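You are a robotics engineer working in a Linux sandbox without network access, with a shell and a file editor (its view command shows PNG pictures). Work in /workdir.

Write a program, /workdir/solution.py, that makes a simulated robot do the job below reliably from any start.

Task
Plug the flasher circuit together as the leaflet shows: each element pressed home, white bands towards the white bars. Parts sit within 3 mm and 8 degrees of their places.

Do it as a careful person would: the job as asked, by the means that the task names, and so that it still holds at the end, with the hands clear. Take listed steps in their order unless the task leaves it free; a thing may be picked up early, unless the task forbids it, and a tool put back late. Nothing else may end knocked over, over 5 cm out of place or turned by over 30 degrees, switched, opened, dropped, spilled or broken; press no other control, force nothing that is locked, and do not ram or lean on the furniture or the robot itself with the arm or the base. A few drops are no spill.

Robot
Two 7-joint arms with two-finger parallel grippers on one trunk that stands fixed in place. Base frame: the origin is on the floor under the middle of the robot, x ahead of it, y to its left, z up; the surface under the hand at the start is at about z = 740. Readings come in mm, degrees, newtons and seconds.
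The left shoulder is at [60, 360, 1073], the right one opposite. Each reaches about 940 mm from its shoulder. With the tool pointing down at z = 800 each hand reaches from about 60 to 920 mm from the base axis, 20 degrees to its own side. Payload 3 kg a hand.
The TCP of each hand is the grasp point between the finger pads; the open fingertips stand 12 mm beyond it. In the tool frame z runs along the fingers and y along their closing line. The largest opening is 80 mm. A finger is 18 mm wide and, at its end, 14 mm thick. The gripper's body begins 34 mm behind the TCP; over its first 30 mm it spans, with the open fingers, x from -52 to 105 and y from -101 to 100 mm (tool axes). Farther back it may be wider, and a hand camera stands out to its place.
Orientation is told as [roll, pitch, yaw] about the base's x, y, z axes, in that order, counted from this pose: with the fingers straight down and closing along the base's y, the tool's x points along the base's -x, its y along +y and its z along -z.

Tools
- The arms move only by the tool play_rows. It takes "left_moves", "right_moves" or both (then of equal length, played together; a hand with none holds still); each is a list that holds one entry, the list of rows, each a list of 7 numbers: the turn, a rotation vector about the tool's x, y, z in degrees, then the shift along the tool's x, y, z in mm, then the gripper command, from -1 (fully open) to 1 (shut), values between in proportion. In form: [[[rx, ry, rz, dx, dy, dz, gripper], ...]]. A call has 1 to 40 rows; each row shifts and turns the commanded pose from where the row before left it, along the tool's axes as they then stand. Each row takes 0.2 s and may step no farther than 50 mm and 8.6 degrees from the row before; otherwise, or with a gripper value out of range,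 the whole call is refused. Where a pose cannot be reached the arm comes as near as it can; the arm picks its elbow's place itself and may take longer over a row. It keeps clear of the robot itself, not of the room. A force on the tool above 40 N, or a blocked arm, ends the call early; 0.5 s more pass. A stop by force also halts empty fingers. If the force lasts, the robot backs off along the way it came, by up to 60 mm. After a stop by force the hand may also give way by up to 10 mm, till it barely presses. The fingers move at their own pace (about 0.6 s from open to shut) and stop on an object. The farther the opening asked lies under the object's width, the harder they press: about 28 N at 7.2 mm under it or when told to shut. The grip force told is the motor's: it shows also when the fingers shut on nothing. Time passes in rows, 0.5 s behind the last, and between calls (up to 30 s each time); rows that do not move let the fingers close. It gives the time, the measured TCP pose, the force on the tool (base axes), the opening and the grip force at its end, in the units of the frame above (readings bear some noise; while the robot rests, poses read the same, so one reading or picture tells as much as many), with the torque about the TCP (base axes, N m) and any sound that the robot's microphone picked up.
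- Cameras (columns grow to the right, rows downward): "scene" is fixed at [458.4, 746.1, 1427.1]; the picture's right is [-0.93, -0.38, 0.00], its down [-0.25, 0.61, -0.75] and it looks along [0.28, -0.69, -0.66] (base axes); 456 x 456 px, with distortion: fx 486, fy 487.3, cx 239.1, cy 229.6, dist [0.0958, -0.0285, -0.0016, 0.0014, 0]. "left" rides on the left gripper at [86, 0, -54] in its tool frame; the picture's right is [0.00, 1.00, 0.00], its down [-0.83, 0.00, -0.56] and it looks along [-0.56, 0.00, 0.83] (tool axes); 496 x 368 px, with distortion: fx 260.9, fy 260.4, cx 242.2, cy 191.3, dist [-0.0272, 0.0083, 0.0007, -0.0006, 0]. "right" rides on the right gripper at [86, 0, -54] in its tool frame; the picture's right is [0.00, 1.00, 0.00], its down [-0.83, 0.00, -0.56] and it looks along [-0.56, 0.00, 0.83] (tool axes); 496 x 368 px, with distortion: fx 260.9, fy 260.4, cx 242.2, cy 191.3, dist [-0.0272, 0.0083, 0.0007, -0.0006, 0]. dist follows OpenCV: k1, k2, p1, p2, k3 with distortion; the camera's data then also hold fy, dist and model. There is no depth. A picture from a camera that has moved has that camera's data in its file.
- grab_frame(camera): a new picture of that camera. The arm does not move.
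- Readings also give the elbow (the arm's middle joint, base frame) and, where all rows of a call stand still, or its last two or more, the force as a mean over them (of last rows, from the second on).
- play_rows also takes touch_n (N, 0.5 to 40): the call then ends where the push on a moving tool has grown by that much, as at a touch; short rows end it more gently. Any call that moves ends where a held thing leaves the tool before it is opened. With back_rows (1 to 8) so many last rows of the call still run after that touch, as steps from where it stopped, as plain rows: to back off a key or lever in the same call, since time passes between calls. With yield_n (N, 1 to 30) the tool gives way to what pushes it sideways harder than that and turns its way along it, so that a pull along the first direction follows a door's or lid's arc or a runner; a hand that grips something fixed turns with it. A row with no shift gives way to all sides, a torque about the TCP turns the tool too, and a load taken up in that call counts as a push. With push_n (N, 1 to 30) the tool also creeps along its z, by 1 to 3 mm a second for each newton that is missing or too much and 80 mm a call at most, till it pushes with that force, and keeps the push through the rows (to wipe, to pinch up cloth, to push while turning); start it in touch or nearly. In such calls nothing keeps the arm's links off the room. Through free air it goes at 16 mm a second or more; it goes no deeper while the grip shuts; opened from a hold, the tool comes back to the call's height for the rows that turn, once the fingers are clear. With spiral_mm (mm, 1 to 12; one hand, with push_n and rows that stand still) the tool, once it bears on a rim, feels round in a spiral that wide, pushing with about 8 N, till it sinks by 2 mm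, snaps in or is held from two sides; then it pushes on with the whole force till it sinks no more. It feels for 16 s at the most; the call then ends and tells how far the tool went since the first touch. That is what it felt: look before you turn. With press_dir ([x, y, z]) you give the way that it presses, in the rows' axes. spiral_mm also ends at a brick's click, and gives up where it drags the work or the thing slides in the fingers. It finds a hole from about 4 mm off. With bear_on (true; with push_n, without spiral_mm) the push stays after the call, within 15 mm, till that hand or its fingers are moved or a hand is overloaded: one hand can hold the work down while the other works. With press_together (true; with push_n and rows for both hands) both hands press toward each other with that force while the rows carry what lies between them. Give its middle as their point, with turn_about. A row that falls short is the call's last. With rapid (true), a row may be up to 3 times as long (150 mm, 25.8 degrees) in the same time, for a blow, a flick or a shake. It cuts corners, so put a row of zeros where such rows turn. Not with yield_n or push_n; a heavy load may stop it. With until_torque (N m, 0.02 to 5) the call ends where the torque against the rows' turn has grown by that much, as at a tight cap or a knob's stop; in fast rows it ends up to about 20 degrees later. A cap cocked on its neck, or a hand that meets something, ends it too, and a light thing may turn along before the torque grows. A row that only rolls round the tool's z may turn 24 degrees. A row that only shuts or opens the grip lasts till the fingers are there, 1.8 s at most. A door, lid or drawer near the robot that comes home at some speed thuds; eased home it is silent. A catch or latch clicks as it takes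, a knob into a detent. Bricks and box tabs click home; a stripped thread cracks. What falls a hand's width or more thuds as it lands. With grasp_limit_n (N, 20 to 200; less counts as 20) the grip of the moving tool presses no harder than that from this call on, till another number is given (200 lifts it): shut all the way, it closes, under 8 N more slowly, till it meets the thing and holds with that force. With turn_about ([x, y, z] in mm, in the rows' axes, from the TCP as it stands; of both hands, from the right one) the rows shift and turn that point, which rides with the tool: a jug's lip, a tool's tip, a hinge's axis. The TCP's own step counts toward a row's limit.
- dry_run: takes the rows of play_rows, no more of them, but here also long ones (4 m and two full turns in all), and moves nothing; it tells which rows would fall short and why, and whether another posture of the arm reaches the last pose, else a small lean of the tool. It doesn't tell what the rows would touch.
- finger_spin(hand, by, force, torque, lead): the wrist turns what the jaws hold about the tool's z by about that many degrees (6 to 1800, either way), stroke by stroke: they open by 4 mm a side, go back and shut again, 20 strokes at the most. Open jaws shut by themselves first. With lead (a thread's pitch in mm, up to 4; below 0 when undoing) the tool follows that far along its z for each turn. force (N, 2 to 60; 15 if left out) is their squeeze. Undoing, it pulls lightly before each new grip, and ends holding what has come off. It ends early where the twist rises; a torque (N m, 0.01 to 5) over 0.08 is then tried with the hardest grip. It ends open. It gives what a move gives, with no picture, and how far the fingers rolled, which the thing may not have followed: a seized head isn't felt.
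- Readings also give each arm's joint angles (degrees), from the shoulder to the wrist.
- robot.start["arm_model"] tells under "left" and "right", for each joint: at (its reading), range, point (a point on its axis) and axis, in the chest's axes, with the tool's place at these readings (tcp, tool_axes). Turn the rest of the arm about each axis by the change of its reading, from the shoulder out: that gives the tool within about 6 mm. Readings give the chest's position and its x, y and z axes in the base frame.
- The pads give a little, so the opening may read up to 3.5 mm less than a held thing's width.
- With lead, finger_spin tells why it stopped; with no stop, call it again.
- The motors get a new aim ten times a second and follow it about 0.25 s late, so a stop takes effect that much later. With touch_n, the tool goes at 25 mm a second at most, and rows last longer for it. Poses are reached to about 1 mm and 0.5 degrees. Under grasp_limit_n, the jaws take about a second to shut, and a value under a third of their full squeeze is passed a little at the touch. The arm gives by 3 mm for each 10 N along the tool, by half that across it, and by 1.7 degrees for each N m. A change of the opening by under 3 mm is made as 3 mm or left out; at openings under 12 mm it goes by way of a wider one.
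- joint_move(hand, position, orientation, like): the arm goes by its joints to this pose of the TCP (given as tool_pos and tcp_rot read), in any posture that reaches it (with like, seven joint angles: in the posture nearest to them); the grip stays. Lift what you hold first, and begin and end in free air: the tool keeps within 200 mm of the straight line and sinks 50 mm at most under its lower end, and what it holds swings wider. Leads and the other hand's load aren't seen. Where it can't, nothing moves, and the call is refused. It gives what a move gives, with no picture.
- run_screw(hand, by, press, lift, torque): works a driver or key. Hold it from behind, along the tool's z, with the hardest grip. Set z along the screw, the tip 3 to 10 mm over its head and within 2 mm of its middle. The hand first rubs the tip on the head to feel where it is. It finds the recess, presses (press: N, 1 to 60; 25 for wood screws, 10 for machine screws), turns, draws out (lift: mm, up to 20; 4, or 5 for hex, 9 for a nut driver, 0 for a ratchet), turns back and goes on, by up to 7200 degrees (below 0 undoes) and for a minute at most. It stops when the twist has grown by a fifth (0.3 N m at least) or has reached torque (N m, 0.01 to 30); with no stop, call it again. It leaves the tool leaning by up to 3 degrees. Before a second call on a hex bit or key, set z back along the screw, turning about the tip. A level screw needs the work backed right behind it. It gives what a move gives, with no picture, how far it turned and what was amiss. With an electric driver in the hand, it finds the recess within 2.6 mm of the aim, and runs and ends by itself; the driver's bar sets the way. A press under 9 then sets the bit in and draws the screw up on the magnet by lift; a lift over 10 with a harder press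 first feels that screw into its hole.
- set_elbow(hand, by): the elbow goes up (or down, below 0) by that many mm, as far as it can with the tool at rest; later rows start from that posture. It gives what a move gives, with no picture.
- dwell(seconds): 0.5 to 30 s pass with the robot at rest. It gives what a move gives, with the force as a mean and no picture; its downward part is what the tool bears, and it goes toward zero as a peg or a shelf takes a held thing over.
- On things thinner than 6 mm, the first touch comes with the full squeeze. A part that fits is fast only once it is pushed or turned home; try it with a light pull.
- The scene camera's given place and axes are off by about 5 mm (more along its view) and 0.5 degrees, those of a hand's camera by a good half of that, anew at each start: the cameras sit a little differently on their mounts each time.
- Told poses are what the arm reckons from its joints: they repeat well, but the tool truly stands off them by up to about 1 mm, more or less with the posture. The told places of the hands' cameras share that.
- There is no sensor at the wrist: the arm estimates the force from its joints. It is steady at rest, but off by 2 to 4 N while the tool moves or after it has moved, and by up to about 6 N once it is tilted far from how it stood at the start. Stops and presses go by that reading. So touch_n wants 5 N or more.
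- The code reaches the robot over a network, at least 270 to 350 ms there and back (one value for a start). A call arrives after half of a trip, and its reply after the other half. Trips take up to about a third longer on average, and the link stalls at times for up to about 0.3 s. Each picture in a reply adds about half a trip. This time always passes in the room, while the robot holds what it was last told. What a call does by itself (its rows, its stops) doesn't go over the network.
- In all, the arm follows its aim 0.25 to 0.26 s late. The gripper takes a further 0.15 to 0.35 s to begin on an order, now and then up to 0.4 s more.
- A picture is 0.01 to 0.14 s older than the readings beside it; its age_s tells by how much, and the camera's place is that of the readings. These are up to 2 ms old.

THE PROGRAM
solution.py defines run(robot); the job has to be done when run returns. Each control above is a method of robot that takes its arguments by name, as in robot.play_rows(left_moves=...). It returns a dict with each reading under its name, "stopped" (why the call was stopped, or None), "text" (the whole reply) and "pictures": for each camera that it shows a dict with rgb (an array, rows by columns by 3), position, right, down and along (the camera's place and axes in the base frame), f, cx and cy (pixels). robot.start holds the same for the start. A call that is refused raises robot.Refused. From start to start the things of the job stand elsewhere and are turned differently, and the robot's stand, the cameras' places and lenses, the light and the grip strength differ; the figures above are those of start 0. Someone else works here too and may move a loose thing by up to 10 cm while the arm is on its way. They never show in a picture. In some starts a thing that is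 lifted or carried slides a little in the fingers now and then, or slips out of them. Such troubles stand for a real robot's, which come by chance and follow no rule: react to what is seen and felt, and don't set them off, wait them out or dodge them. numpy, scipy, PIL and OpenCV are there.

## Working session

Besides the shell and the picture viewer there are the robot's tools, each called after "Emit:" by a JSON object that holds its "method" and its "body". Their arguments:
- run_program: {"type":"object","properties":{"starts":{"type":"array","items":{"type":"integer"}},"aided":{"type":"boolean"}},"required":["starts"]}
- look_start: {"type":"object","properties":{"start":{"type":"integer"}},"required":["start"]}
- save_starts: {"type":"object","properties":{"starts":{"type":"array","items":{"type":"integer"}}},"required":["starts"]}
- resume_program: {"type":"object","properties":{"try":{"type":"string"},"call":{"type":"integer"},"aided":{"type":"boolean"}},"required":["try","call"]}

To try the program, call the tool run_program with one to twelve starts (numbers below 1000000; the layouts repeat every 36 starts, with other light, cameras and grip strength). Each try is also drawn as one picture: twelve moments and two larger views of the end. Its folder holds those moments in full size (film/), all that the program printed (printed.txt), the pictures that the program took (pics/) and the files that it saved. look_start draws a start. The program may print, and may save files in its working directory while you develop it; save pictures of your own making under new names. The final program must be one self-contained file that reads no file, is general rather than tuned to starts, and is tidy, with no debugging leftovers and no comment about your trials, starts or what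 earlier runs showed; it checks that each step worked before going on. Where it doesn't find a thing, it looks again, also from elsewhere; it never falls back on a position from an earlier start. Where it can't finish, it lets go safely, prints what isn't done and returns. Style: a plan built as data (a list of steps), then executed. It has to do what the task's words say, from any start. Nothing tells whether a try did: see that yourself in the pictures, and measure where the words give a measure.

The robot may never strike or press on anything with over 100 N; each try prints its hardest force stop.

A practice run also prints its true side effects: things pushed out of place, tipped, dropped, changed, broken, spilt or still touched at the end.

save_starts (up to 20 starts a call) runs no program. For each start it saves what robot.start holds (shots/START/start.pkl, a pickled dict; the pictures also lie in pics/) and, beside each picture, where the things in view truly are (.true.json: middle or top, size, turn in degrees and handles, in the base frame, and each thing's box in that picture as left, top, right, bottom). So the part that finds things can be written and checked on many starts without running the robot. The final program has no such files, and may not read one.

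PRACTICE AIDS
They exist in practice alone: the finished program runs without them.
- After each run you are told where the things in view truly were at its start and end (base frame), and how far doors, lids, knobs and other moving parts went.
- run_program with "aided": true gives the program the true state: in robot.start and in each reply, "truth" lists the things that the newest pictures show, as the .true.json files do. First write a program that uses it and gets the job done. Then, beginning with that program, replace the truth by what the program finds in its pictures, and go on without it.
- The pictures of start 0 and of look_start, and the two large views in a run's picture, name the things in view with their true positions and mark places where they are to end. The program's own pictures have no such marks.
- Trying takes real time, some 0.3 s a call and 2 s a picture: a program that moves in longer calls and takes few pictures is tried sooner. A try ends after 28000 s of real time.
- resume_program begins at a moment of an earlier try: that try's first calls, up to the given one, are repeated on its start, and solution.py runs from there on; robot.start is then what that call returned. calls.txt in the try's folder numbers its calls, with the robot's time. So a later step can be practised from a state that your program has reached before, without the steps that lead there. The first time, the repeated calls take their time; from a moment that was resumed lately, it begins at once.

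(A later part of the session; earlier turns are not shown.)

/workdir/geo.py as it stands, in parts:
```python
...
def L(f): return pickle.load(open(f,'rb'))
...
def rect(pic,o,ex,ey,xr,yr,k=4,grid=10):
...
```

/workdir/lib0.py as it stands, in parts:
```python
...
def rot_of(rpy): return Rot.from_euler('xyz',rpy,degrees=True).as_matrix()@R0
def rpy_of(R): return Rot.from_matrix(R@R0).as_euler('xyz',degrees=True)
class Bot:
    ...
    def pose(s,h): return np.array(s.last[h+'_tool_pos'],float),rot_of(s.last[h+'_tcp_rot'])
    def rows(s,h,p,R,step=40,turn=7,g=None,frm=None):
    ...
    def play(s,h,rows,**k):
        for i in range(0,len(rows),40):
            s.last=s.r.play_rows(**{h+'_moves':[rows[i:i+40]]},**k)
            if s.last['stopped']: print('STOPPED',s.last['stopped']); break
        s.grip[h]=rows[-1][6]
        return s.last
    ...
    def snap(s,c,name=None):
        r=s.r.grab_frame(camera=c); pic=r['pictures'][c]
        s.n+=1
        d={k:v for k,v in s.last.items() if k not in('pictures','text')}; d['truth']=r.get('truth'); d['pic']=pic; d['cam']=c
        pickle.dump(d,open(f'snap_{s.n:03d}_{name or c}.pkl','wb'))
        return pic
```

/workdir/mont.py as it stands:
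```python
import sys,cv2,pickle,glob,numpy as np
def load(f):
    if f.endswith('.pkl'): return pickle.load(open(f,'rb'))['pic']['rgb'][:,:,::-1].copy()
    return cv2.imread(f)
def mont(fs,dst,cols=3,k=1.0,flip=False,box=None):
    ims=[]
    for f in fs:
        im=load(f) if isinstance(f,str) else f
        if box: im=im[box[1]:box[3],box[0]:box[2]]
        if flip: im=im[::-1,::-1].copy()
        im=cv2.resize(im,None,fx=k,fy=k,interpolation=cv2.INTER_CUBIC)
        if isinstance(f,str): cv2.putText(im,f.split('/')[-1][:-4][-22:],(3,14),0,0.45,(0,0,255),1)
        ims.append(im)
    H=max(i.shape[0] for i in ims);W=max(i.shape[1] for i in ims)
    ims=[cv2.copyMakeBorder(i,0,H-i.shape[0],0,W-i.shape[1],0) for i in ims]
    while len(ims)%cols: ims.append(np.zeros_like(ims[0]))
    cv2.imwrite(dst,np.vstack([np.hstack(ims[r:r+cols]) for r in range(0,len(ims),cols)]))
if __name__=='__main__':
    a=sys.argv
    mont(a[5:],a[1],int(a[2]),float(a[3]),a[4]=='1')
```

```bash
cd /workdir; d=$(ls -d runs/* | tail -1); grep -v -E '^(left_|right_|chest)' $d/printed.txt | cut -c1-220; python3 mont.py v/a.png 3 1.3 1 $d/snap*
```

```text
move right [ 744. -125.  830.] [0. 0. 0.] err [-0.4 -0.7 -0.3] [-0.1  0.2  0. ] F [2.2, 0.1, 0.7] gap 40.0 t 1.9
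zero [743.3, -125.4, 829.5] [0.0, 0.0, 0.1] F [0.8, 0.6, 1.0] T [-0.03, 0.04, 0.09] gap 40.0 0.0 t 3.0 None [('left_mean force', [0.63, 0.17, -0.81]), ('right_mean force', [0.76, 0.63, 1.03])] wall 3.4
zero [743.2, -125.4, 829.4] [0.0, 0.0, 0.1] F [0.8, 0.6, 1.0] T [-0.03, 0.04, 0.09] gap 40.0 0.2 t 4.1 None [('left_mean force', [0.62, 0.16, -0.84]), ('right_mean force', [0.76, 0.64, 1.02])] wall 4.8
zero [743.3, -125.4, 829.5] [0.0, 0.0, 0.1] F [0.8, 0.6, 1.1] T [-0.03, 0.04, 0.1] gap 40.0 0.1 t 5.2 None [('left_mean force', [0.61, 0.15, -0.82]), ('right_mean force', [0.75, 0.62, 1.03])] wall 5.9
x+.3 [744.4, -124.9, 829.4] [0.0, 0.1, 0.0] F [1.3, 0.6, 1.2] T [-0.1, 0.21, 0.15] gap 40.0 0.2 t 6.3 None [] wall 7.8
x+.3 [744.5, -124.9, 829.7] [0.0, 0.0, 0.0] F [1.3, 0.5, 1.2] T [-0.1, 0.21, 0.15] gap 40.0 0.1 t 7.4 None [] wall 9.1
x+.3 [744.6, -125.9, 829.5] [0.0, 0.0, 0.1] F [1.4, 1.1, 1.7] T [-0.13, 0.17, 0.25] gap 40.0 0.2 t 8.5 None [] wall 10.2
x+.3 [745.6, -125.4, 829.5] [0.0, 0.0, 0.0] F [1.2, 1.1, 1.5] T [-0.24, 0.07, 0.11] gap 40.0 0.0 t 9.7 None [] wall 11.2
x+.3 [745.2, -125.5, 829.6] [0.0, 0.0, 0.0] F [1.5, 0.4, 1.5] T [-0.07, 0.19, 0.12] gap 40.0 0.0 t 10.9 None [] wall 12.3
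x+.3 [745.2, -125.5, 829.6] [0.0, 0.0, 0.0] F [1.5, 0.3, 1.4] T [-0.06, 0.19, 0.12] gap 40.0 0.0 t 11.9 None [] wall 13.8
x-.6 [745.2, -125.5, 829.6] [0.0, 0.0, 0.0] F [1.5, 0.3, 1.5] T [-0.06, 0.18, 0.12] gap 40.0 0.0 t 13.1 None [] wall 14.8
x-.6 [745.2, -125.5, 829.6] [0.0, 0.0, 0.0] F [1.6, 0.3, 1.5] T [-0.05, 0.19, 0.12] gap 40.0 0.2 t 14.2 None [] wall 15.9
x-.6 [744.0, -125.0, 829.7] [0.0, 0.0, 0.0] F [2.3, 1.0, 1.1] T [-0.07, 0.22, 0.09] gap 40.0 0.1 t 15.4 None [] wall 16.9
x-.6 [743.1, -125.5, 830.0] [0.0, 0.0, 0.0] F [2.5, -0.2, 1.8] T [0.14, 0.24, 0.06] gap 40.0 0.2 t 16.6 None [] wall 18.0
y+.5 [743.0, -125.6, 829.7] [0.0, 0.0, 0.0] F [2.4, -0.2, 1.8] T [0.14, 0.24, 0.07] gap 40.0 0.1 t 17.7 None [] wall 19.7
y+.5 [743.4, -124.0, 829.5] [0.0, 0.1, 0.0] F [2.6, -1.7, 1.1] T [0.17, 0.27, 0.07] gap 40.0 0.1 t 18.8 None [] wall 20.9
y+.5 [743.5, -124.0, 829.7] [0.0, 0.0, 0.0] F [2.6, -1.8, 1.2] T [0.18, 0.27, 0.07] gap 40.0 0.0 t 19.9 None [] wall 22.3
y+.5 [743.0, -123.1, 829.6] [0.0, 0.0, 0.0] F [3.2, -1.3, 1.4] T [0.2, 0.29, 0.04] gap 40.0 0.0 t 21.0 None [] wall 23.8
y-1 [743.5, -124.1, 829.5] [0.0, 0.0, 0.0] F [2.4, -1.1, 1.2] T [0.21, 0.23, 0.1] gap 40.0 0.0 t 22.5 None [('left_mean force', [0.59, 0.25, -0.85]), ('right_mean force', [2.49, -1.14, 1.22])] wall 25.0
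y-1 [742.9, -125.3, 829.8] [0.0, 0.0, 0.0] F [2.4, -1.2, 1.8] T [0.21, 0.36, 0.02] gap 40.0 0.0 t 24.0 None [('left_mean force', [0.59, 0.25, -0.84]), ('right_mean force', [2.34, -0.9, 1.62])] wall 27.0
move right [ 744. -125.  774.] [0. 0. 0.] err [ 0.7 -0.3  0.8] [0. 0. 0.] F [1.5, 0.3, 2.0] gap 40.0 t 25.6
close [744.5, -125.4, 774.5] [0.0, 0.1, 0.0] F [1.4, 1.0, 1.6] T [-0.04, 0.19, -0.02] gap 17.3 28.1 t 27.1 None [('left_mean force', [0.63, 0.09, -1.21]), ('right_mean force', [1.22, 0.82, 1.57])] wall 30.5
move right [ 744. -125.  820.] [0. 0. 0.] err [-0.5  0.  -0.7] [0.  0.1 0. ] F [1.0, 0.5, 1.4] gap 17.3 t 29.4
move right [750. -40. 815.] [0. 0. 0.] err [0.1 0.5 0.5] [ 0.  -0.3  0. ] F [1.1, 0.8, 1.5] gap 17.3 t 31.6
move right [750. -40. 801.] [0. 0. 0.] err [ 0.7 -0.7  0.1] [-0.1  0.2  0. ] F [1.3, 1.1, 2.3] gap 17.3 t 33.1
down [750.5, -40.5, 799.6] [-0.1, 0.2, 0.0] F [0.8, 0.2, 2.3] T [-0.03, 0.08, 0.19] gap 17.3 27.3 t 34.8 None [] wall 45.2
down [750.7, -40.4, 798.5] [-0.1, 0.2, 0.0] F [0.2, 0.5, 2.2] T [0.06, 0.01, 0.19] gap 17.3 27.8 t 36.0 None [] wall 47.2
down [750.7, -40.4, 797.0] [-0.1, 0.2, 0.0] F [0.3, 0.1, 2.7] T [0.11, 0.03, 0.21] gap 17.3 28.1 t 37.1 None [] wall 48.7
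down [750.9, -40.3, 796.7] [-0.1, 0.1, 0.0] F [-1.2, -0.1, 5.6] T [0.03, 0.01, 0.18] gap 17.3 28.2 t 38.2 None [] wall 51.0
down [751.2, -40.1, 796.7] [0.0, 0.0, 0.0] F [0.6, 0.4, 6.8] T [0.01, 0.01, 0.18] gap 17.3 28.3 t 39.3 None [] wall 54.7
down [751.2, -40.2, 796.6] [0.0, 0.0, 0.0] F [0.0, 0.2, 8.5] T [0.0, 0.03, 0.17] gap 17.3 28.3 t 40.4 None [] wall 57.4
down [751.2, -40.2, 796.6] [0.0, 0.0, 0.0] F [-1.7, -0.6, 11.9] T [-0.02, 0.07, 0.16] gap 17.3 28.4 t 41.5 None [] wall 60.1
down [751.2, -40.2, 796.6] [0.0, 0.0, 0.0] F [-2.6, -1.1, 13.7] T [-0.03, 0.08, 0.17] gap 17.3 27.7 t 42.6 None [] wall 63.0
down [751.2, -40.2, 796.6] [0.0, 0.0, 0.0] F [-4.2, -1.8, 16.9] T [-0.05, 0.11, 0.17] gap 17.3 27.9 t 43.7 None [] wall 65.8
down [751.3, -40.1, 796.6] [0.0, 0.0, 0.0] F [-5.0, -2.2, 18.7] T [-0.06, 0.14, 0.17] gap 17.3 27.8 t 44.9 None [] wall 69.2
down [752.1, -39.9, 796.7] [0.0, -0.1, 0.0] F [-5.1, -2.6, 21.1] T [0.02, 0.03, 0.13] gap 17.3 27.2 t 46.0 None [] wall 72.1
down [752.2, -39.9, 796.7] [0.0, -0.2, 0.0] F [-5.1, -2.7, 22.5] T [0.01, 0.08, 0.12] gap 17.3 27.9 t 47.0 None [] wall 75.0
down [752.2, -39.8, 796.7] [0.0, -0.3, 0.0] F [-6.9, -3.6, 25.8] T [-0.01, 0.07, 0.11] gap 17.3 28.0 t 48.1 None [] wall 78.9
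down [752.5, -39.6, 796.7] [0.0, -0.3, 0.0] F [-7.7, -3.8, 27.5] T [-0.02, 0.04, 0.11] gap 17.3 28.0 t 49.3 None [] wall 82.0
down [752.6, -39.6, 796.6] [0.1, -0.5, 0.0] F [-7.2, -3.8, 30.1] T [-0.01, 0.01, 0.1] gap 17.3 28.2 t 50.5 None [] wall 86.4
down [753.0, -39.2, 795.9] [0.1, -0.6, -0.1] F [-8.0, -4.3, 31.2] T [-0.04, -0.06, 0.14] gap 17.3 27.9 t 51.5 None [] wall 89.2
down [753.3, -39.1, 795.4] [0.1, -0.7, -0.1] F [-8.9, -5.0, 32.8] T [-0.01, 0.06, 0.12] gap 17.3 28.4 t 52.8 None [] wall 93.1
time_s: 52.8
right joints allow a turn about the tool's z of: [100.0, -250.0]
open [754.3, -38.5, 795.1] [0.1, -0.7, -0.1] F [1.1, 1.1, 1.9] T [-0.05, 0.11, 0.04] gap 44.5 0.1 t 55.8 None [('left_mean force', [-0.48, -0.62, -0.59]), ('right_mean force', [1.12, 1.03, 2.19])] wall 101.3
move right [740. -40. 830.] [0. 0. 0.] err [ -3.7  -2.  -19.4] [-0.1  0.7  0. ] F [3.5, -0.6, 0.0] gap 44.5 t 57.2
[{'name': 'small resistor element', 'centre': [578.0, 382.0, 755.0], 'size': [18.0, 36.0, 35.0], 'yaw': -71.0, 'tilt': 90, 'foot_top_z': [746.0, 764.0]}, {'name': 'small resistor element', 'centre': [749.0, -45.0, 779.0]
```

View /workdir/v/a.png

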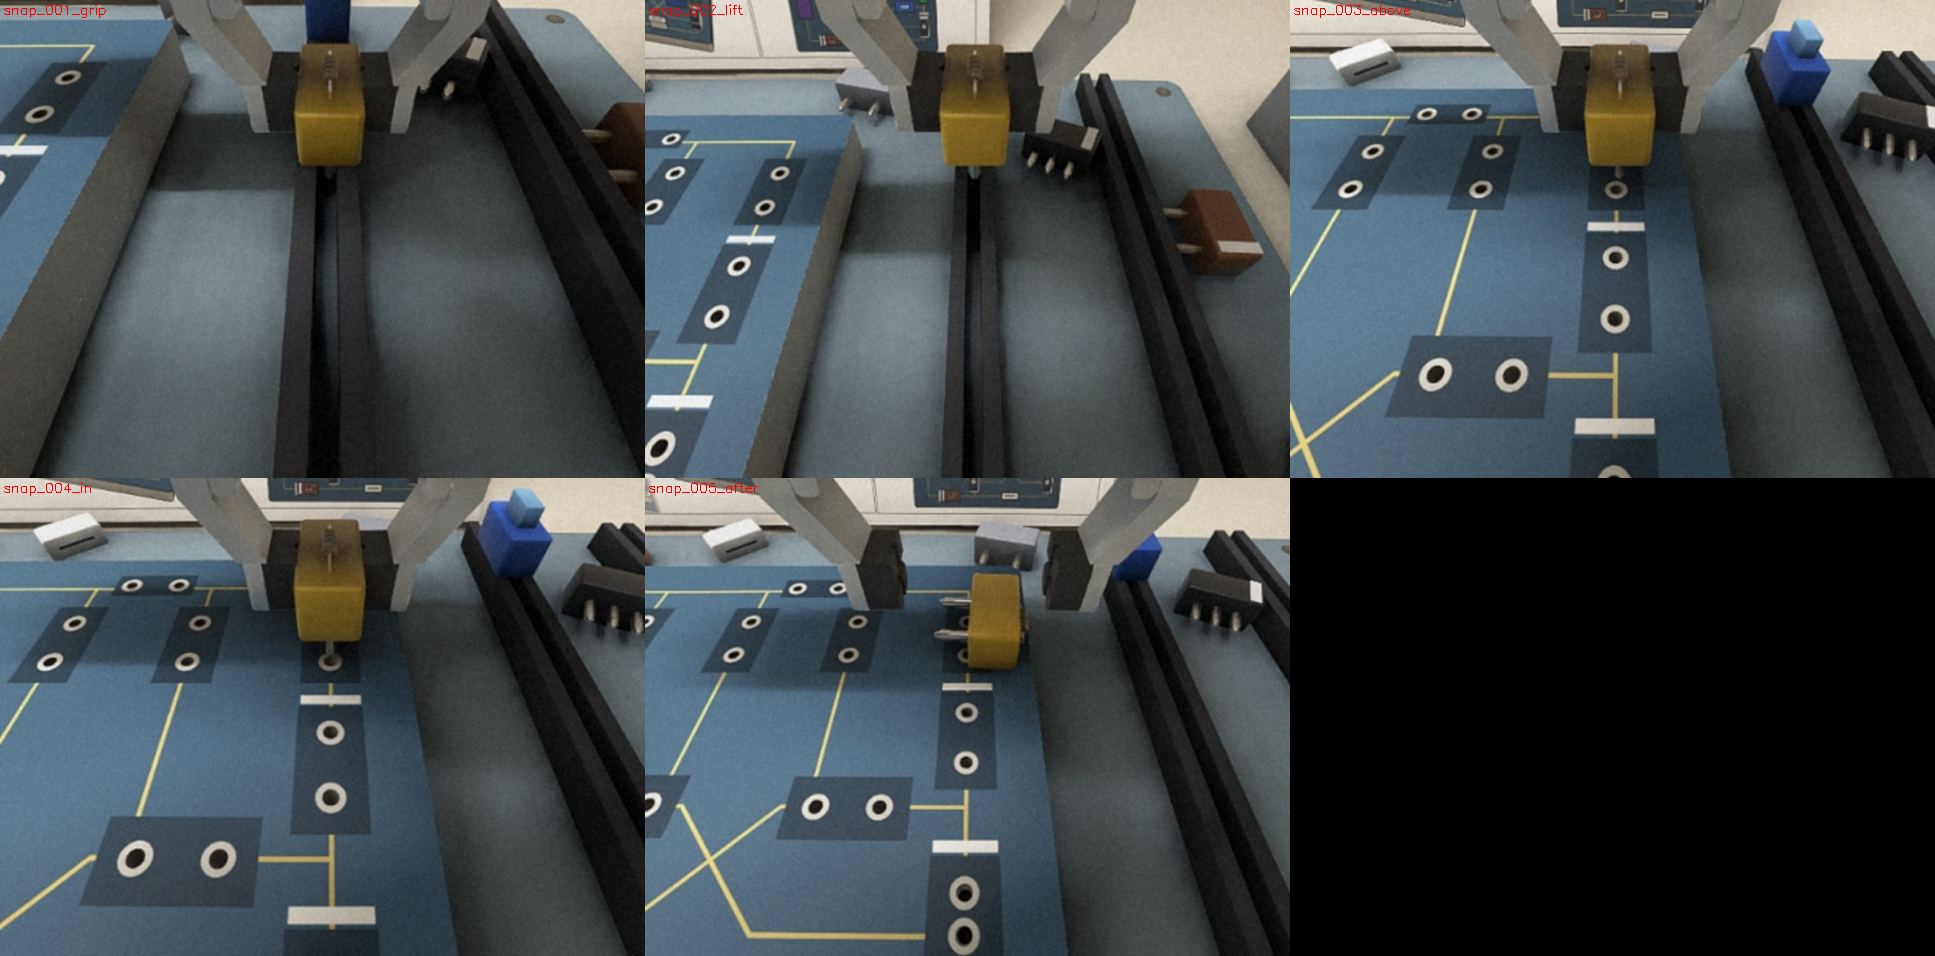

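```bash
cd /workdir; sed -n 20,30p runs/006_start0/calls.txt; cat >> lib0.py <<'E'
class Arm:
    def __init__(s,b,h,g=-1):
        s.b=b;s.h=h;s.p,s.R=b.pose(h);b.grip[h]=g;s.t0=time.time()
    def sync(s): s.p,s.R=s.b.pose(s.h)
    def show(s,tag=''):
        r=s.b.last;h=s.h
        print(tag,h[0],r[h+'_tool_pos'],r[h+'_tcp_rot'],'F',r[h+'_wrist_force'],'T',r[h+'_ft_torque'],'gap',r[h+'_finger_gap'],r[h+'_grasp_force'],'t',r['time_s'],r['stopped'],[(k,v) for k,v in r.items() if k not in s.b.r.start and k!='truth' and 'joints allow' not in k and 'mean force' not in k and 'force' not in k and 'tool' not in k],'wall',round(time.time()-s.t0,1))
        return r
    def go(s,p,R=None,step=40,turn=8,g=None,tag='go',**k):
        p=np.array(p,float);R=s.R if R is None else rot_of(R) if np.shape(R)==(3,) else R
        s.b.play(s.h,s.b.rows(s.h,p,R,step,turn,g,(s.p,s.R)),**k);s.p,s.R=p,R
        if s.b.last['stopped'] or 'push_n' in k: s.sync()
        return s.show(tag)
    def grip(s,gap,**k):
        s.b.play(s.h,[[0,0,0,0,0,0,1-gap/40]],**k);return s.show('grip')
E
cat > solution.py <<'E'
import sys,os
sys.path.insert(0,'/workdir')
from lib0 import *
def run(robot):
    b=Bot(robot);a=Arm(b,'right',1);a.p=np.array([750,-40,801.])
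    print(robot.start.keys())
    for dx,dy in [(-3.5,0),(-2.5,0),(-1.5,0),(-1.5,1),(-1.5,-1),(-1.5,2),(-1.5,-2),(-0.5,0),(1,0)]:
        a.go([750+dx,-40+dy,800],[0,0,0],tag='pre')
        a.go([750+dx,-40+dy,793],step=2,tag=f'{dx},{dy}')
        a.go([750+dx,-40+dy,800],step=8,tag='up')
    a.go([751,-41.5,799],[0,0,0])
    r=b.play('right',[[0,0,0,0,0,0,1]]*3,push_n=20,spiral_mm=4);a.show('spiral');print(r['text'][-900:]);a.sync()
    b.snap('right','in')
    a.go(a.p+[0,0,-6],step=2);print(b.last['text'][:100])
    a.go(a.p+[0,0,6],step=3)
    a.grip(40)
    a.go(a.p+[0,0,30])
    b.snap('right','after')
    print([t for t in b.last['truth'] if 'small' in t['name']])
E
```

```text
20 24.0 s play_rows
21 25.6 s play_rows
22 27.1 s play_rows
23 27.5 s grab_frame
24 29.4 s play_rows
25 29.8 s grab_frame
26 31.6 s play_rows
27 33.1 s play_rows
28 33.6 s grab_frame
29 34.8 s play_rows
30 36.0 s play_rows
```

Emit:
{"method": "resume_program", "body": {"try": "006_start0", "call": 28, "aided": true}}

```text
start 0: the program ran to its end; ended at 85 s after 35 calls; force stops 0; side effects: none; picture: runs/007_start0/film.png
truly, at the start (base frame, mm): supply block middle [854.0, 390.0, 760.0], turned -45.0 degrees; fuse element middle [837.0, -61.0, 755.0], turned -11.0 degrees; key element middle [533.0, 59.0, 752.0], turned 9.0 degrees; diode element middle [738.0, -227.0, 755.0], turned -3.0 degrees; small resistor element middle [578.0, 382.0, 755.0], turned -71.0 degrees; small resistor element middle [744.0, -125.0, 765.0], turned -90.0 degrees; large resistor element middle [834.0, 177.0, 755.0], turned 30.0 degrees; large resistor element middle [647.0, -246.0, 755.0], turned -32.0 degrees; green lamp element middle [676.0, 275.0, 768.0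], turned -90.0 degrees; capacitor element middle [729.0, 385.0, 755.0], turned 73.0 degrees; capacitor element middle [818.0, -125.0, 767.0], turned 0.0 degrees; transistor element middle [790.0, -169.0, 755.0], turned 148.0 degrees; transistor element middle [837.0, 232.0, 755.0], turned -110.0 degrees; link plug middle [858.0, 112.0, 752.0], turned -49.0 degrees; link plug middle [595.0, -93.0, 752.0], turned 173.0 degrees; orange club t-shirt middle [700.0, -420.0, 779.0], its own corners (two of the hem, then the upper outer ends) [[724.0, -461.0, 745.0], [687.0, -422.0, 745.0], [727.0, -310.0, 745.0], [732.0, -389.0, 745.0]], the middle of its top edge [719.0, -398.0, 811.0], 16% lying open
truly, at the end (base frame, mm): supply block middle [854.0, 390.0, 760.0], turned -28.0 degrees; fuse element middle [837.0, -61.0, 755.0], turned -11.0 degrees; key element middle [533.0, 59.0, 752.0], turned 9.0 degrees; diode element middle [738.0, -227.0, 755.0], turned -3.0 degrees; small resistor element middle [578.0, 382.0, 755.0], turned -71.0 degrees; small resistor element middle [748.0, -40.0, 775.0], turned -90.0 degrees; large resistor element middle [834.0, 178.0, 755.0], turned 30.0 degrees; large resistor element middle [647.0, -246.0, 755.0], turned -32.0 degrees; green lamp element middle [676.0, 275.0, 768.0], turned -90.0 degrees; capacitor element middle [729.0, 385.0, 755.0], turned 73.0 degrees; capacitor element middle [818.0, -125.0, 767.0], turned 0.0 degrees; transistor element middle [790.0, -169.0, 755.0], turned 148.0 degrees; transistor element middle [837.0, 232.0, 755.0], turned -110.0 degrees; link plug middle [858.0, 112.0, 752.0], turned -49.0 degrees; link plug middle [595.0, -93.0, 752.0], turned 173.0 degrees; flasher plug board middle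 [700.0, 75.0, 758.0], turned -90.0 degrees
p 17.3 28.0 t 69.1 None [] wall 74.1
go r [751.7, -41.3, 797.2] [0.1, -0.3, 0.0] F [1.4, -0.1, 1.2] T [0.06, 0.32, 0.01] gap 17.3 28.1 t 70.2 None [] wall 75.7
STOPPED stopped in row 3 (right hand): it sank and bears again, or is held from two sides; the commanded pose is now the measured one
spiral r [748.6, -39.7, 783.6] [0.2, -0.2, -0.1] F [1.4, -0.5, 3.5] T [0.0, 0.28, 0.19] gap 17.3 28.4 t 78.0 stopped in row 3 (right hand): it sank and bears again, or is held from two sides; the commanded pose is now the measured one [('heard', 'snap'), ('stopped in row 3 (right hand)', 'it sank and bears again, or is held from two sides; the commanded pose is now the measured one')] wall 97.2
_mean force: [-0.08, -0.88, 0.07]
left_ft_torque: [0.06, -0.06, -0.04]
left_finger_gap: 80.0
left_grasp_force: 0.1
left_joint angles: [12.3, -16.1, 7.9, 142.6, 2.7, 53.3, 18.3]
left_elbow: [48.9, 351.0, 1399.0]
right_tool_pos: [748.6, -39.7, 783.6]
right_tcp_rot: [0.2, -0.2, -0.1]
right_wrist_force: [1.4, -0.5, 3.5]
right_mean force: [0.55, -0.37, 9.47]
right_ft_torque: [0.0, 0.28, 0.19]
right_finger_gap: 17.3
right_grasp_force: 28.4
right_joint angles: [21.9, 60.4, 4.5, 67.2, -4.9, 52.4, 27.2]
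right_elbow: [349.9, -235.9, 1158.0]
right joints allow a turn about the tool's z of: [100.0, -250.0]
the right tool went since the first touch: [-3.5, 1.6, -13.1]
chest position: [0.1, 0.0, 1073.0]
chest axes: [[1.0, 0.0, 0.0], [0.0, 1.0, 0.0], [0.0, 0.0, 1.0]]
heard: snap
stopped in row 3 (right hand): it sank and bears again, or is held from two sides; the commanded pose is now the measured one
go r [748.6, -39.7, 783.6] [0.2, -0.3, -0.1] F [-3.6, -2.5, 12.6] T [-0.03, 0.37, 0.19] gap 17.3 27.8 t 80.0 None [] wall 103.0
time_s: 80.0
left_tool_pos: [470.3, 207.3, 1029.6]
left_tcp_rot: [0.0, -0.1, 0.0]
left_wrist_force: 
go r [748.6, -39.7, 783.6] [0.2, -0.2, -0.1] F [1.9, 0.2, 2.2] T [0.01, 0.26, 0.19] gap 17.3 27.8 t 81.4 None [] wall 106.4
grip r [748.6, -39.7, 783.6] [0.2, -0.2, -0.1] F [1.6, 0.2, 1.9] T [0.0, 0.29, 0.18] gap 40.3 0.0 t 82.9 None [] wall 108.8
go r [748.6, -39.5, 812.9] [0.2, -0.3, -0.1] F [0.9, 0.5, 1.9] T [0.08, 0.12, -0.02] gap 40.3 0.1 t 84.2 None [] wall 109.9
[{'name': 'small resistor element', 'centre': [578.0, 382.0, 755.0], 'size': [18.0, 36.0, 35.0], 'yaw': -71.0, 'tilt': 90, 'foot_top_z': [746.0, 764.0]}, {'name': 'small resistor element', 'centre': [748.0, -40.0, 775.0], 'size': [18.0, 36.0, 35.0], 'yaw': -90.0, 'tilt': 0, 'foot_top_z': [757.0, 792.0]}]
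```

```bash
cd /workdir; d=$(ls -d runs/* | tail -1); grep -v -E '^(left_|right_|chest|pre|up)' $d/printed.txt | cut -c1-320; python3 mont.py v/a.png 2 1.3 1 $d/snap*
```

```text
dict_keys(['stopped', 'text', 'time_s', 'left_tool_pos', 'left_tcp_rot', 'left_wrist_force', 'left_ft_torque', 'left_finger_gap', 'left_grasp_force', 'left_joint angles', 'left_elbow', 'right_tool_pos', 'right_tcp_rot', 'right_wrist_force', 'right_ft_torque', 'right_finger_gap', 'right_grasp_force', 'right_joint angles
-3.5,0 r [748.0, -40.0, 794.3] [0.2, -0.5, 0.0] F [2.9, 1.8, 4.8] T [0.07, 0.0, 0.18] gap 17.3 27.6 t 36.6 None [] wall 6.2
-2.5,0 r [748.1, -39.9, 793.2] [0.1, -0.4, 0.0] F [3.4, 0.5, 2.3] T [0.09, 0.11, 0.26] gap 17.3 27.6 t 40.5 None [] wall 15.4
-1.5,0 r [748.3, -40.1, 792.3] [0.1, -0.2, 0.0] F [1.2, 0.6, 1.2] T [0.06, 0.25, 0.18] gap 17.3 27.7 t 44.3 None [] wall 23.4
-1.5,1 r [748.6, -39.5, 792.3] [0.1, -0.2, 0.0] F [0.4, -0.7, 2.3] T [0.03, 0.17, 0.09] gap 17.3 28.1 t 48.2 None [] wall 31.8
-1.5,-1 r [749.5, -41.2, 796.9] [0.1, -0.3, 0.0] F [0.4, 0.6, 9.7] T [0.02, 0.32, 0.18] gap 17.3 27.9 t 52.2 None [] wall 39.6
-1.5,2 r [748.6, -39.2, 794.3] [0.0, -0.2, 0.0] F [-1.2, -3.1, 7.1] T [-0.02, 0.26, 0.15] gap 17.3 27.4 t 56.0 None [] wall 47.0
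-1.5,-2 r [749.6, -42.0, 796.5] [0.2, -0.3, 0.0] F [0.5, 0.9, 10.3] T [-0.18, 0.25, 0.13] gap 17.3 27.8 t 60.0 None [] wall 54.9
-0.5,0 r [748.7, -39.6, 794.2] [0.1, -0.1, 0.0] F [-6.4, -0.9, 8.1] T [0.0, 0.26, 0.24] gap 17.3 28.4 t 64.0 None [] wall 63.0
1,0 r [751.7, -40.1, 796.7] [0.1, -0.2, 0.0] F [-1.6, -2.5, 10.9] T [0.03, 0.27, 0.2] gap 17.3 27.8 t 67.9 None [] wall 70.9
go r [751.7, -41.3, 797.2] [0.1, -0.3, 0.0] F [1.4, -0.1, 1.2] T [0.06, 0.32, 0.01] gap 17.3 28.1 t 70.2 None [] wall 75.7
STOPPED stopped in row 3 (right hand): it sank and bears again, or is held from two sides; the commanded pose is now the measured one
spiral r [748.6, -39.7, 783.6] [0.2, -0.2, -0.1] F [1.4, -0.5, 3.5] T [0.0, 0.28, 0.19] gap 17.3 28.4 t 78.0 stopped in row 3 (right hand): it sank and bears again, or is held from two sides; the commanded pose is now the measured one [('heard', 'snap'), ('stopped in row 3 (right hand)', 'it sank and bears again, or is
_mean force: [-0.08, -0.88, 0.07]
right joints allow a turn about the tool's z of: [100.0, -250.0]
the right tool went since the first touch: [-3.5, 1.6, -13.1]
heard: snap
stopped in row 3 (right hand): it sank and bears again, or is held from two sides; the commanded pose is now the measured one
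go r [748.6, -39.7, 783.6] [0.2, -0.3, -0.1] F [-3.6, -2.5, 12.6] T [-0.03, 0.37, 0.19] gap 17.3 27.8 t 80.0 None [] wall 103.0
time_s: 80.0
go r [748.6, -39.7, 783.6] [0.2, -0.2, -0.1] F [1.9, 0.2, 2.2] T [0.01, 0.26, 0.19] gap 17.3 27.8 t 81.4 None [] wall 106.4
grip r [748.6, -39.7, 783.6] [0.2, -0.2, -0.1] F [1.6, 0.2, 1.9] T [0.0, 0.29, 0.18] gap 40.3 0.0 t 82.9 None [] wall 108.8
go r [748.6, -39.5, 812.9] [0.2, -0.3, -0.1] F [0.9, 0.5, 1.9] T [0.08, 0.12, -0.02] gap 40.3 0.1 t 84.2 None [] wall 109.9
[{'name': 'small resistor element', 'centre': [578.0, 382.0, 755.0], 'size': [18.0, 36.0, 35.0], 'yaw': -71.0, 'tilt': 90, 'foot_top_z': [746.0, 764.0]}, {'name': 'small resistor element', 'centre': [748.0, -40.0, 775.0], 'size': [18.0, 36.0, 35.0], 'yaw': -90.0, 'tilt': 0, 'foot_top_z': [757.0, 792.0]}]
```

View /workdir/v/a.png

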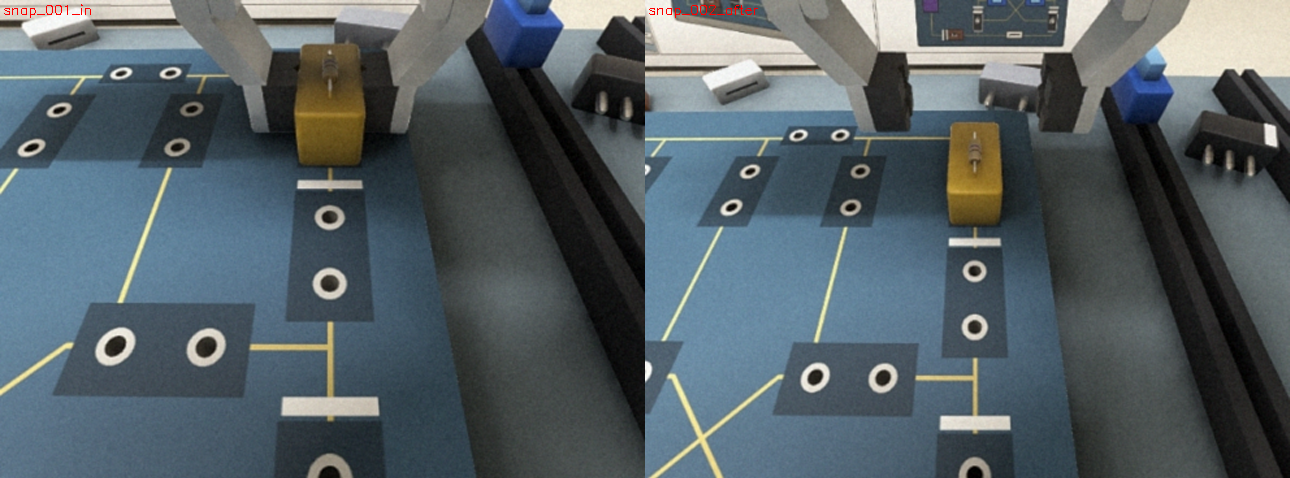

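```bash
cd /workdir; cat > bd0.py <<'E'
from geo import *
import json,time
PL=[(45,80,0),(45,-78,0),(-25,48,1),(115,48,1),(22,48,1),(68,48,1),(10,-22,0),(80,-22,0),(-25,-54,1),(115,-54,1),(-25,2,1),(115,2,1),(-70,78,0),(-112,48,1),(-112,-14,1),(-70,-78,0)]
S=np.array([(u+s*9.5*(1-a),v+s*9.5*a) for u,v,a in PL for s in(-1,1)]+[(-25,-54),(115,-54)])
out={}
for i in range(36):
    st=L(f'shots/{i}/start.pkl');row=[]
    for c,pic in st['pictures'].items():
        im=rect(pic,[0,0,770],[1,0,0],[0,1,0],(400,1000),(-400,400),1,0).min(2).astype(np.float32)
        g=np.log(im+10);s=np.clip(cv2.GaussianBlur(g,(0,0),2.5)-cv2.GaussianBlur(g,(0,0),6),-.1,.15)
        best=(-9,)
        for yaw in range(-12,13,2):
            a=np.radians(yaw);P=np.stack([S[:,1]*np.cos(a)+S[:,0]*np.sin(a),S[:,1]*np.sin(a)-S[:,0]*np.cos(a)],1).round().astype(int)
            acc=sum(s[150+y:650+y,120+x:480+x] for x,y in P)/34
            y,x=np.unravel_index(acc.argmax(),acc.shape)
            best=max(best,(round(float(acc.max()),3),int(x+520),int(y-250),yaw))
        row.append(best)
    T=json.load(open(f'shots/{i}/pics/000_scene.true.json'))['things']
    print(i,sorted(row)[::-1],[t['yaw'] for t in T if t.get('tilt')==0][:3],np.round(st['left_tool_pos']),np.round(st['right_tool_pos']),st['chest position'][2])
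E
python3 bd0.py
```

```text
0 [(0.15, 697, 70, 0), (0.15, 695, 70, 0), (0.084, 701, -62, 0)] [-90.0, -90.0, 0.0] [ 471.  208. 1029.] [ 648. -236.  999.] 1073.0
1 [(0.15, 763, -40, 0), (0.15, 750, -23, 0), (0.108, 749, -28, 0)] [-90.0, -90.0, 177.0] [ 605.  286. 1070.] [ 603. -244.  994.] 1073.2
2 [(0.15, 648, -22, 0), (0.15, 643, -26, 0), (0.129, 646, -23, 0)] [141.0, 35.0, -90.0] [ 503.  221. 1010.] [ 493. -287. 1059.] 1073.1
3 [(0.15, 646, 18, 0), (0.15, 639, 34, 0), (0.132, 652, 28, 0)] [-23.0, 90.0, -90.0] [ 527.  212. 1061.] [ 477. -255. 1018.] 1073.1
4 [(0.15, 647, 23, 0), (0.149, 646, 24, 0), (0.091, 653, 31, 0)] [-99.0] [ 458.  248. 1016.] [ 614. -253. 1023.] 1072.9
5 [(0.15, 695, 70, 0), (0.129, 695, 87, 0), (0.127, 691, 79, 0)] [-90.0, 0.0] [ 480.  213. 1071.] [ 646. -211. 1087.] 1073.2
6 [(0.15, 654, -22, 0), (0.146, 639, -27, 0), (0.13, 649, -18, 0)] [-93.0, -90.0, 134.0] [575. 161. 998.] [ 474. -302. 1077.] 1073.1
7 [(0.131, 654, 25, -2), (0.125, 646, 25, 0), (0.07, 632, 99, -6)] [139.0, 90.0, 45.0] [547. 241. 998.] [ 513. -284. 1049.] 1072.9
8 [(0.15, 645, 68, 0), (0.147, 658, 74, 0), (0.125, 647, 77, 0)] [-90.0, 90.0, 176.0] [ 537.  248. 1061.] [ 641. -159. 1043.] 1072.9
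9 [(0.15, 647, -77, 0), (0.15, 646, -78, 0), (0.136, 647, -75, 0)] [90.0, -90.0, 89.0] [ 493.  171. 1027.] [ 531. -291. 1048.] 1073.0
10 [(0.15, 650, -24, -2), (0.139, 661, -39, 0), (0.088, 653, -29, 0)] [-179.0, -133.0, 0.0] [ 593.  263. 1006.] [ 519. -201. 1092.] 1073.0
11 [(0.15, 703, 132, 0), (0.15, 698, 130, 2), (0.09, 700, 126, 0)] [90.0, -180.0, -161.0] [ 510.  275. 1092.] [ 671. -176. 1048.] 1072.9
12 [(0.15, 700, -75, 0), (0.15, 693, -60, 0), (0.063, 719, 35, 0)] [90.0, -90.0, -90.0] [621. 244. 992.] [ 531. -344. 1096.] 1072.9
13 [(0.15, 646, 29, 0), (0.139, 650, 21, 0), (0.081, 649, -113, 0)] [-90.0, 0.0] [ 567.  266. 1098.] [ 615. -296. 1019.] 1073.1
14 [(0.15, 649, -23, 0), (0.15, 648, -29, 0), (0.074, 639, 197, -4)] [90.0, -90.0] [ 546.  146. 1039.] [ 457. -242. 1012.] 1073.0
15 [(0.15, 651, -74, 0), (0.097, 650, -69, 0), (0.091, 670, -76, 0)] [35.0, -19.0] [ 633.  160. 1024.] [ 566. -294. 1051.] 1073.1
16 [(0.15, 650, 26, 0), (0.125, 651, 29, 0), (0.105, 648, 27, 0)] [-90.0, -90.0] [ 582.  306. 1095.] [ 633. -271. 1057.] 1072.9
17 [(0.15, 654, 27, 0), (0.15, 648, 25, 0), (0.12, 646, 24, 0)] [140.0, -90.0, 92.0] [ 490.  214. 1091.] [ 590. -232. 1017.] 1073.0
18 [(0.15, 697, 121, 0), (0.15, 692, 119, 0), (0.084, 696, 112, 0)] [-90.0, 0.0] [ 477.  332. 1071.] [ 505. -116. 1025.] 1072.9
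19 [(0.136, 645, 74, 0), (0.13, 645, 68, 0), (0.068, 657, 185, -8)] [90.0, -90.0, -90.0] [ 513.  297. 1007.] [ 528. -194. 1030.] 1072.9
20 [(0.15, 712, 75, 0), (0.15, 699, 75, 0), (0.12, 695, 77, 0)] [-90.0, 0.0] [ 545.  292. 1035.] [ 594. -210. 1023.] 1073.0
21 [(0.15, 646, -79, 0), (0.139, 645, -76, 0), (0.076, 605, 106, 0)] [140.0, -39.0, -90.0] [ 626.  259. 1030.] [ 508. -308. 1062.] 1073.1
22 [(0.15, 655, -24, 0), (0.15, 648, -24, 0), (0.125, 651, -28, 0)] [0.0] [ 510.  207. 1088.] [ 565. -332. 1082.] 1073.0
23 [(0.15, 698, -30, 0), (0.149, 699, -20, 0), (0.076, 768, -171, 0)] [-90.0, -90.0, -75.0] [ 528.  102. 1040.] [ 484. -317. 1097.] 1073.0
24 [(0.15, 645, 21, 0), (0.15, 644, 23, 0), (0.148, 644, 49, 0)] [90.0, -90.0] [ 499.  200. 1055.] [ 473. -241. 1082.] 1073.0
25 [(0.149, 665, -2, 0), (0.139, 648, 27, 0), (0.108, 645, 20, 0)] [128.0, -90.0, -90.0] [ 658.  210. 1014.] [ 608. -227. 1098.] 1073.0
26 [(0.15, 657, -77, 0), (0.15, 648, -80, 0), (0.1, 648, -77, -2)] [90.0, -91.0] [ 570.  188. 1041.] [ 515. -316. 1062.] 1073.1
27 [(0.15, 648, 24, 0), (0.148, 648, 25, 0), (0.14, 674, -13, 0)] [0.0, 0.0] [ 520.  190. 1032.] [ 575. -214. 1053.] 1073.0
28 [(0.15, 649, 27, 0), (0.15, 644, 13, 0), (0.135, 652, 28, 0)] [90.0, -90.0] [ 551.  259. 1079.] [ 519. -214. 1007.] 1073.0
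29 [(0.15, 705, 28, 0), (0.15, 697, 20, 0), (0.132, 699, 34, 0)] [90.0, -1.0, -90.0] [ 505.  196. 1040.] [ 507. -158. 1059.] 1073.0
30 [(0.15, 661, 68, 0), (0.15, 647, 75, 0), (0.085, 646, -65, 0)] [] [ 546.  240. 1024.] [ 627. -240. 1022.] 1073.0
31 [(0.125, 689, 91, 0), (0.109, 697, 81, 0), (0.101, 701, 76, 2)] [127.0, 177.0] [ 594.  347. 1004.] [ 611. -230. 1036.] 1073.0
32 [(0.15, 651, 24, 0), (0.15, 651, 24, 0), (0.129, 645, 22, 0)] [90.0, -90.0, -90.0] [ 476.  240. 1068.] [ 533. -145. 1003.] 1072.9
33 [(0.132, 693, 77, 0), (0.116, 697, 73, 0), (0.073, 702, -225, 0)] [-90.0, -89.0, -90.0] [ 485.  253. 1011.] [ 581. -262. 1053.] 1073.0
34 [(0.15, 651, 72, 0), (0.15, 650, 78, 0), (0.118, 645, 74, 0)] [-90.0, -90.0, 177.0] [ 504.  240. 1034.] [ 493. -178. 1014.] 1073.1
35 [(0.15, 655, 71, 0), (0.15, 647, 69, 0), (0.122, 649, 70, 0)] [-90.0, 90.0, 0.0] [ 435.  282. 1092.] [ 571. -227. 1039.] 1073.0
```

```bash
cd /workdir; cat >> lib0.py <<'E'
def TT(R,p):
    T=np.eye(4);T[:3,:3]=rot_of(R) if np.shape(R)==(3,) else R;T[:3,3]=p;return T
inv=np.linalg.inv
def goT(a,T,**k): return a.go(T[:3,3],T[:3,:3],**k)
def back(T,d): return T@TT(np.eye(3),[0,0,-d])
E
cat > solution.py <<'E'
import sys,os
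sys.path.insert(0,'/workdir')
from lib0 import *
def run(robot):
    b=Bot(robot);A=Arm(b,'right');B=Arm(b,'left')
    E=TT(np.array([[1,0,0],[0,0,-1],[0,1,0.]]).T,[499,-173.5,749])
    TA=TT([0,-25,90],[499,-176.9,756.3])
    GA=inv(E)@TA
    GB=TT(np.diag([-1.,1,-1]),[0,0,4])
    goT(A,back(TA,50),g=-0.3);b.snap('right','pre')
    goT(A,TA,step=20)
    A.grip(0);b.snap('right','grip')
    A.go(A.p+[0,0,40])
    HA=TT([0,-57,90],[480,0,930])
    goT(A,HA);b.snap('right','hold')
    HB=HA@inv(GA)@GB
    print('HB',HB[:3,3],rpy_of(HB[:3,:3]))
    goT(B,back(HB,70),g=0.2);b.snap('left','see');b.snap('right','see')
    rows=b.rows('left',HB[:3,3],HB[:3,:3],5,8,None,(B.p,B.R))
    r=robot.dry_run(left_moves=[rows]);print({k:v for k,v in r.items() if k!='truth'})
    goT(B,back(HB,20),step=20);b.snap('left','see2')
    goT(B,HB,step=8);A.show('A');b.snap('left','at');b.snap('right','at');b.snap('scene')
    B.grip(0);A.show('A');b.snap('left','both')
    A.grip(52);B.show('B')
    goT(A,back(HA,60),step=20);b.snap('left','got');b.snap('right','got')
    print([t for t in b.last['truth'] if 'red' in t['name']]); print(HA@inv(GA))
E
```

```text
(no output)
```

Emit:
{"method": "run_program", "body": {"starts": [0], "aided": true}}

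```text
start 0: the program ran to its end; ended at 28 s after 24 calls; force stops 0; side effects: fl red is still touched; picture: runs/008_start0/film.png
truly, at the start (base frame, mm): supply block middle [854.0, 390.0, 760.0], turned -45.0 degrees; fuse element middle [837.0, -61.0, 755.0], turned -11.0 degrees; key element middle [533.0, 59.0, 752.0], turned 9.0 degrees; diode element middle [738.0, -227.0, 755.0], turned -3.0 degrees; small resistor element middle [578.0, 382.0, 755.0], turned -71.0 degrees; small resistor element middle [744.0, -125.0, 765.0], turned -90.0 degrees; large resistor element middle [834.0, 177.0, 755.0], turned 30.0 degrees; large resistor element middle [647.0, -246.0, 755.0], turned -32.0 degrees; green lamp element middle [676.0, 275.0, 768.0], turned -90.0 degrees; capacitor element middle [729.0, 385.0, 755.0], turned 73.0 degrees; capacitor element middle [818.0, -125.0, 767.0], turned 0.0 degrees; transistor element middle [790.0, -169.0, 755.0], turned 148.0 degrees; transistor element middle [837.0, 232.0, 755.0], turned -110.0 degrees; link plug middle [858.0, 112.0, 752.0], turned -49.0 degrees; link plug middle [595.0, -93.0, 752.0], turned 173.0 degrees; orange club t-shirt middle [700.0, -420.0, 779.0], its own corners (two of the hem, then the upper outer ends) [[724.0, -461.0, 745.0], [687.0, -422.0, 745.0], [727.0, -310.0, 745.0], [732.0, -389.0, 745.0]], the middle of its top edge [719.0, -398.0, 811.0], 16% lying open
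truly, at the end (base frame, mm): supply block middle [854.0, 390.0, 760.0], turned -45.0 degrees; fuse element middle [837.0, -61.0, 755.0], turned -11.0 degrees; key element middle [533.0, 59.0, 752.0], turned 9.0 degrees; diode element middle [738.0, -227.0, 755.0], turned -3.0 degrees; small resistor element middle [578.0, 382.0, 755.0], turned -71.0 degrees; small resistor element middle [744.0, -125.0, 765.0], turned -90.0 degrees; large resistor element middle [834.0, 177.0, 755.0], turned 30.0 degrees; large resistor element middle [647.0, -246.0, 755.0], turned -32.0 degrees; red lamp element middle [480.0, 6.0, 925.0], turned -91.0 degrees; green lamp element middle [676.0, 275.0, 768.0], turned -90.0 degrees; capacitor element middle [729.0, 385.0, 755.0], turned 73.0 degrees; capacitor element middle [818.0, -125.0, 767.0], turned 0.0 degrees; transistor element middle [790.0, -169.0, 755.0], turned 148.0 degrees; transistor element middle [837.0, 232.0, 755.0], turned -110.0 degrees; link plug middle [858.0, 112.0, 752.0], turned -49.0 degrees; link plug middle [595.0, -93.0, 752.0], turned 173.0 degrees
go r [498.4, -197.8, 802.1] [-0.1, -25.1, 90.3] F [1.4, -1.3, 3.7] T [-0.03, 0.11, 0.05] gap 51.8 0.1 t 3.1 None [] wall 3.1
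go r [497.9, -176.8, 756.5] [0.1, -25.1, 90.0] F [2.7, -0.5, 2.6] T [-0.03, 0.19, 0.16] gap 51.8 0.1 t 5.2 None [] wall 6.7
grip r [498.3, -176.7, 756.1] [0.1, -25.1, 90.0] F [2.5, 0.0, 1.8] T [-0.09, 0.19, 0.19] gap 35.5 28.0 t 7.2 None [] wall 10.3
go r [498.5, -177.1, 796.2] [0.2, -25.1, 90.0] F [1.3, -0.1, 1.4] T [-0.08, 0.17, -0.05] gap 35.5 27.7 t 8.9 None [] wall 14.1
go r [479.9, 0.3, 930.3] [-0.1, -56.9, 90.0] F [5.0, -1.6, 1.8] T [-0.01, 0.14, 0.15] gap 35.5 27.5 t 11.0 None [] wall 17.8
HB [480.          10.14396654 927.73065145] [-5.80000000e+01  0.00000000e+00 -6.36110936e-15]
go l [480.3, 69.0, 964.8] [-58.0, 0.0, -0.1] F [-1.4, -3.3, -1.3] T [0.31, 0.2, -0.02] gap 32.0 0.1 t 14.1 None [] wall 24.9
{'stopped': None, 'text': 'every row is in reach', 'every row is in reach': '', 'pictures': {}}
go l [480.3, 26.2, 938.3] [-58.0, 0.1, -0.2] F [-0.7, -0.9, -1.1] T [0.14, 0.22, -0.06] gap 32.0 0.0 t 17.2 None [] wall 32.2
go l [480.0, 9.6, 927.8] [-58.0, 0.1, -0.2] F [0.2, -2.2, -1.1] T [0.28, 0.31, -0.14] gap 32.0 0.1 t 19.2 None [] wall 36.9
A r [479.6, -0.0, 929.8] [-0.1, -56.9, 90.0] F [4.1, -0.7, 3.6] T [-0.24, 0.03, 0.17] gap 35.5 27.9 t 19.2 None [] wall 36.9
grip l [480.1, 9.7, 928.0] [-58.1, 0.0, -0.2] F [-0.2, -2.9, -0.4] T [0.2, 0.34, -0.17] gap 17.6 27.3 t 22.6 None [] wall 45.4
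A r [479.4, 0.3, 929.5] [0.0, -56.9, 90.0] F [4.3, 0.4, 2.2] T [-0.28, 0.04, 0.16] gap 35.5 28.5 t 22.6 None [] wall 45.4
grip r [479.4, 0.2, 929.5] [0.0, -56.9, 90.0] F [4.0, -0.3, 3.6] T [-0.28, 0.02, 0.15] gap 52.5 0.1 t 24.6 None [] wall 50.5
B l [480.2, 9.9, 927.5] [-58.0, 0.1, -0.2] F [-0.1, -2.3, -1.7] T [0.24, 0.33, -0.19] gap 17.3 28.1 t 24.6 None [] wall 50.5
go r [480.4, -50.1, 962.7] [0.0, -56.8, 89.9] F [2.6, -0.7, 1.4] T [-0.1, 0.16, -0.05] gap 52.5 0.0 t 26.4 None [] wall 54.4
[{'name': 'red lamp element', 'centre': [480.0, 6.0, 925.0], 'size': [18.0, 36.0, 41.0], 'yaw': -91.0, 'tilt': 58, 'foot_top_z': [906.0, 943.0]}]
[[ 1.00000000e+00  1.24080403e-16 -3.39013615e-18  4.80000000e+02]
 [-8.08162266e-17  5.29919264e-01  8.48048096e-01  6.75177416e+00]
 [ 8.82492853e-17 -8.48048096e-01  5.29919264e-01  9.25610974e+02]
 [ 0.00000000e+00  0.00000000e+00  0.00000000e+00  1.00000000e+00]]
```

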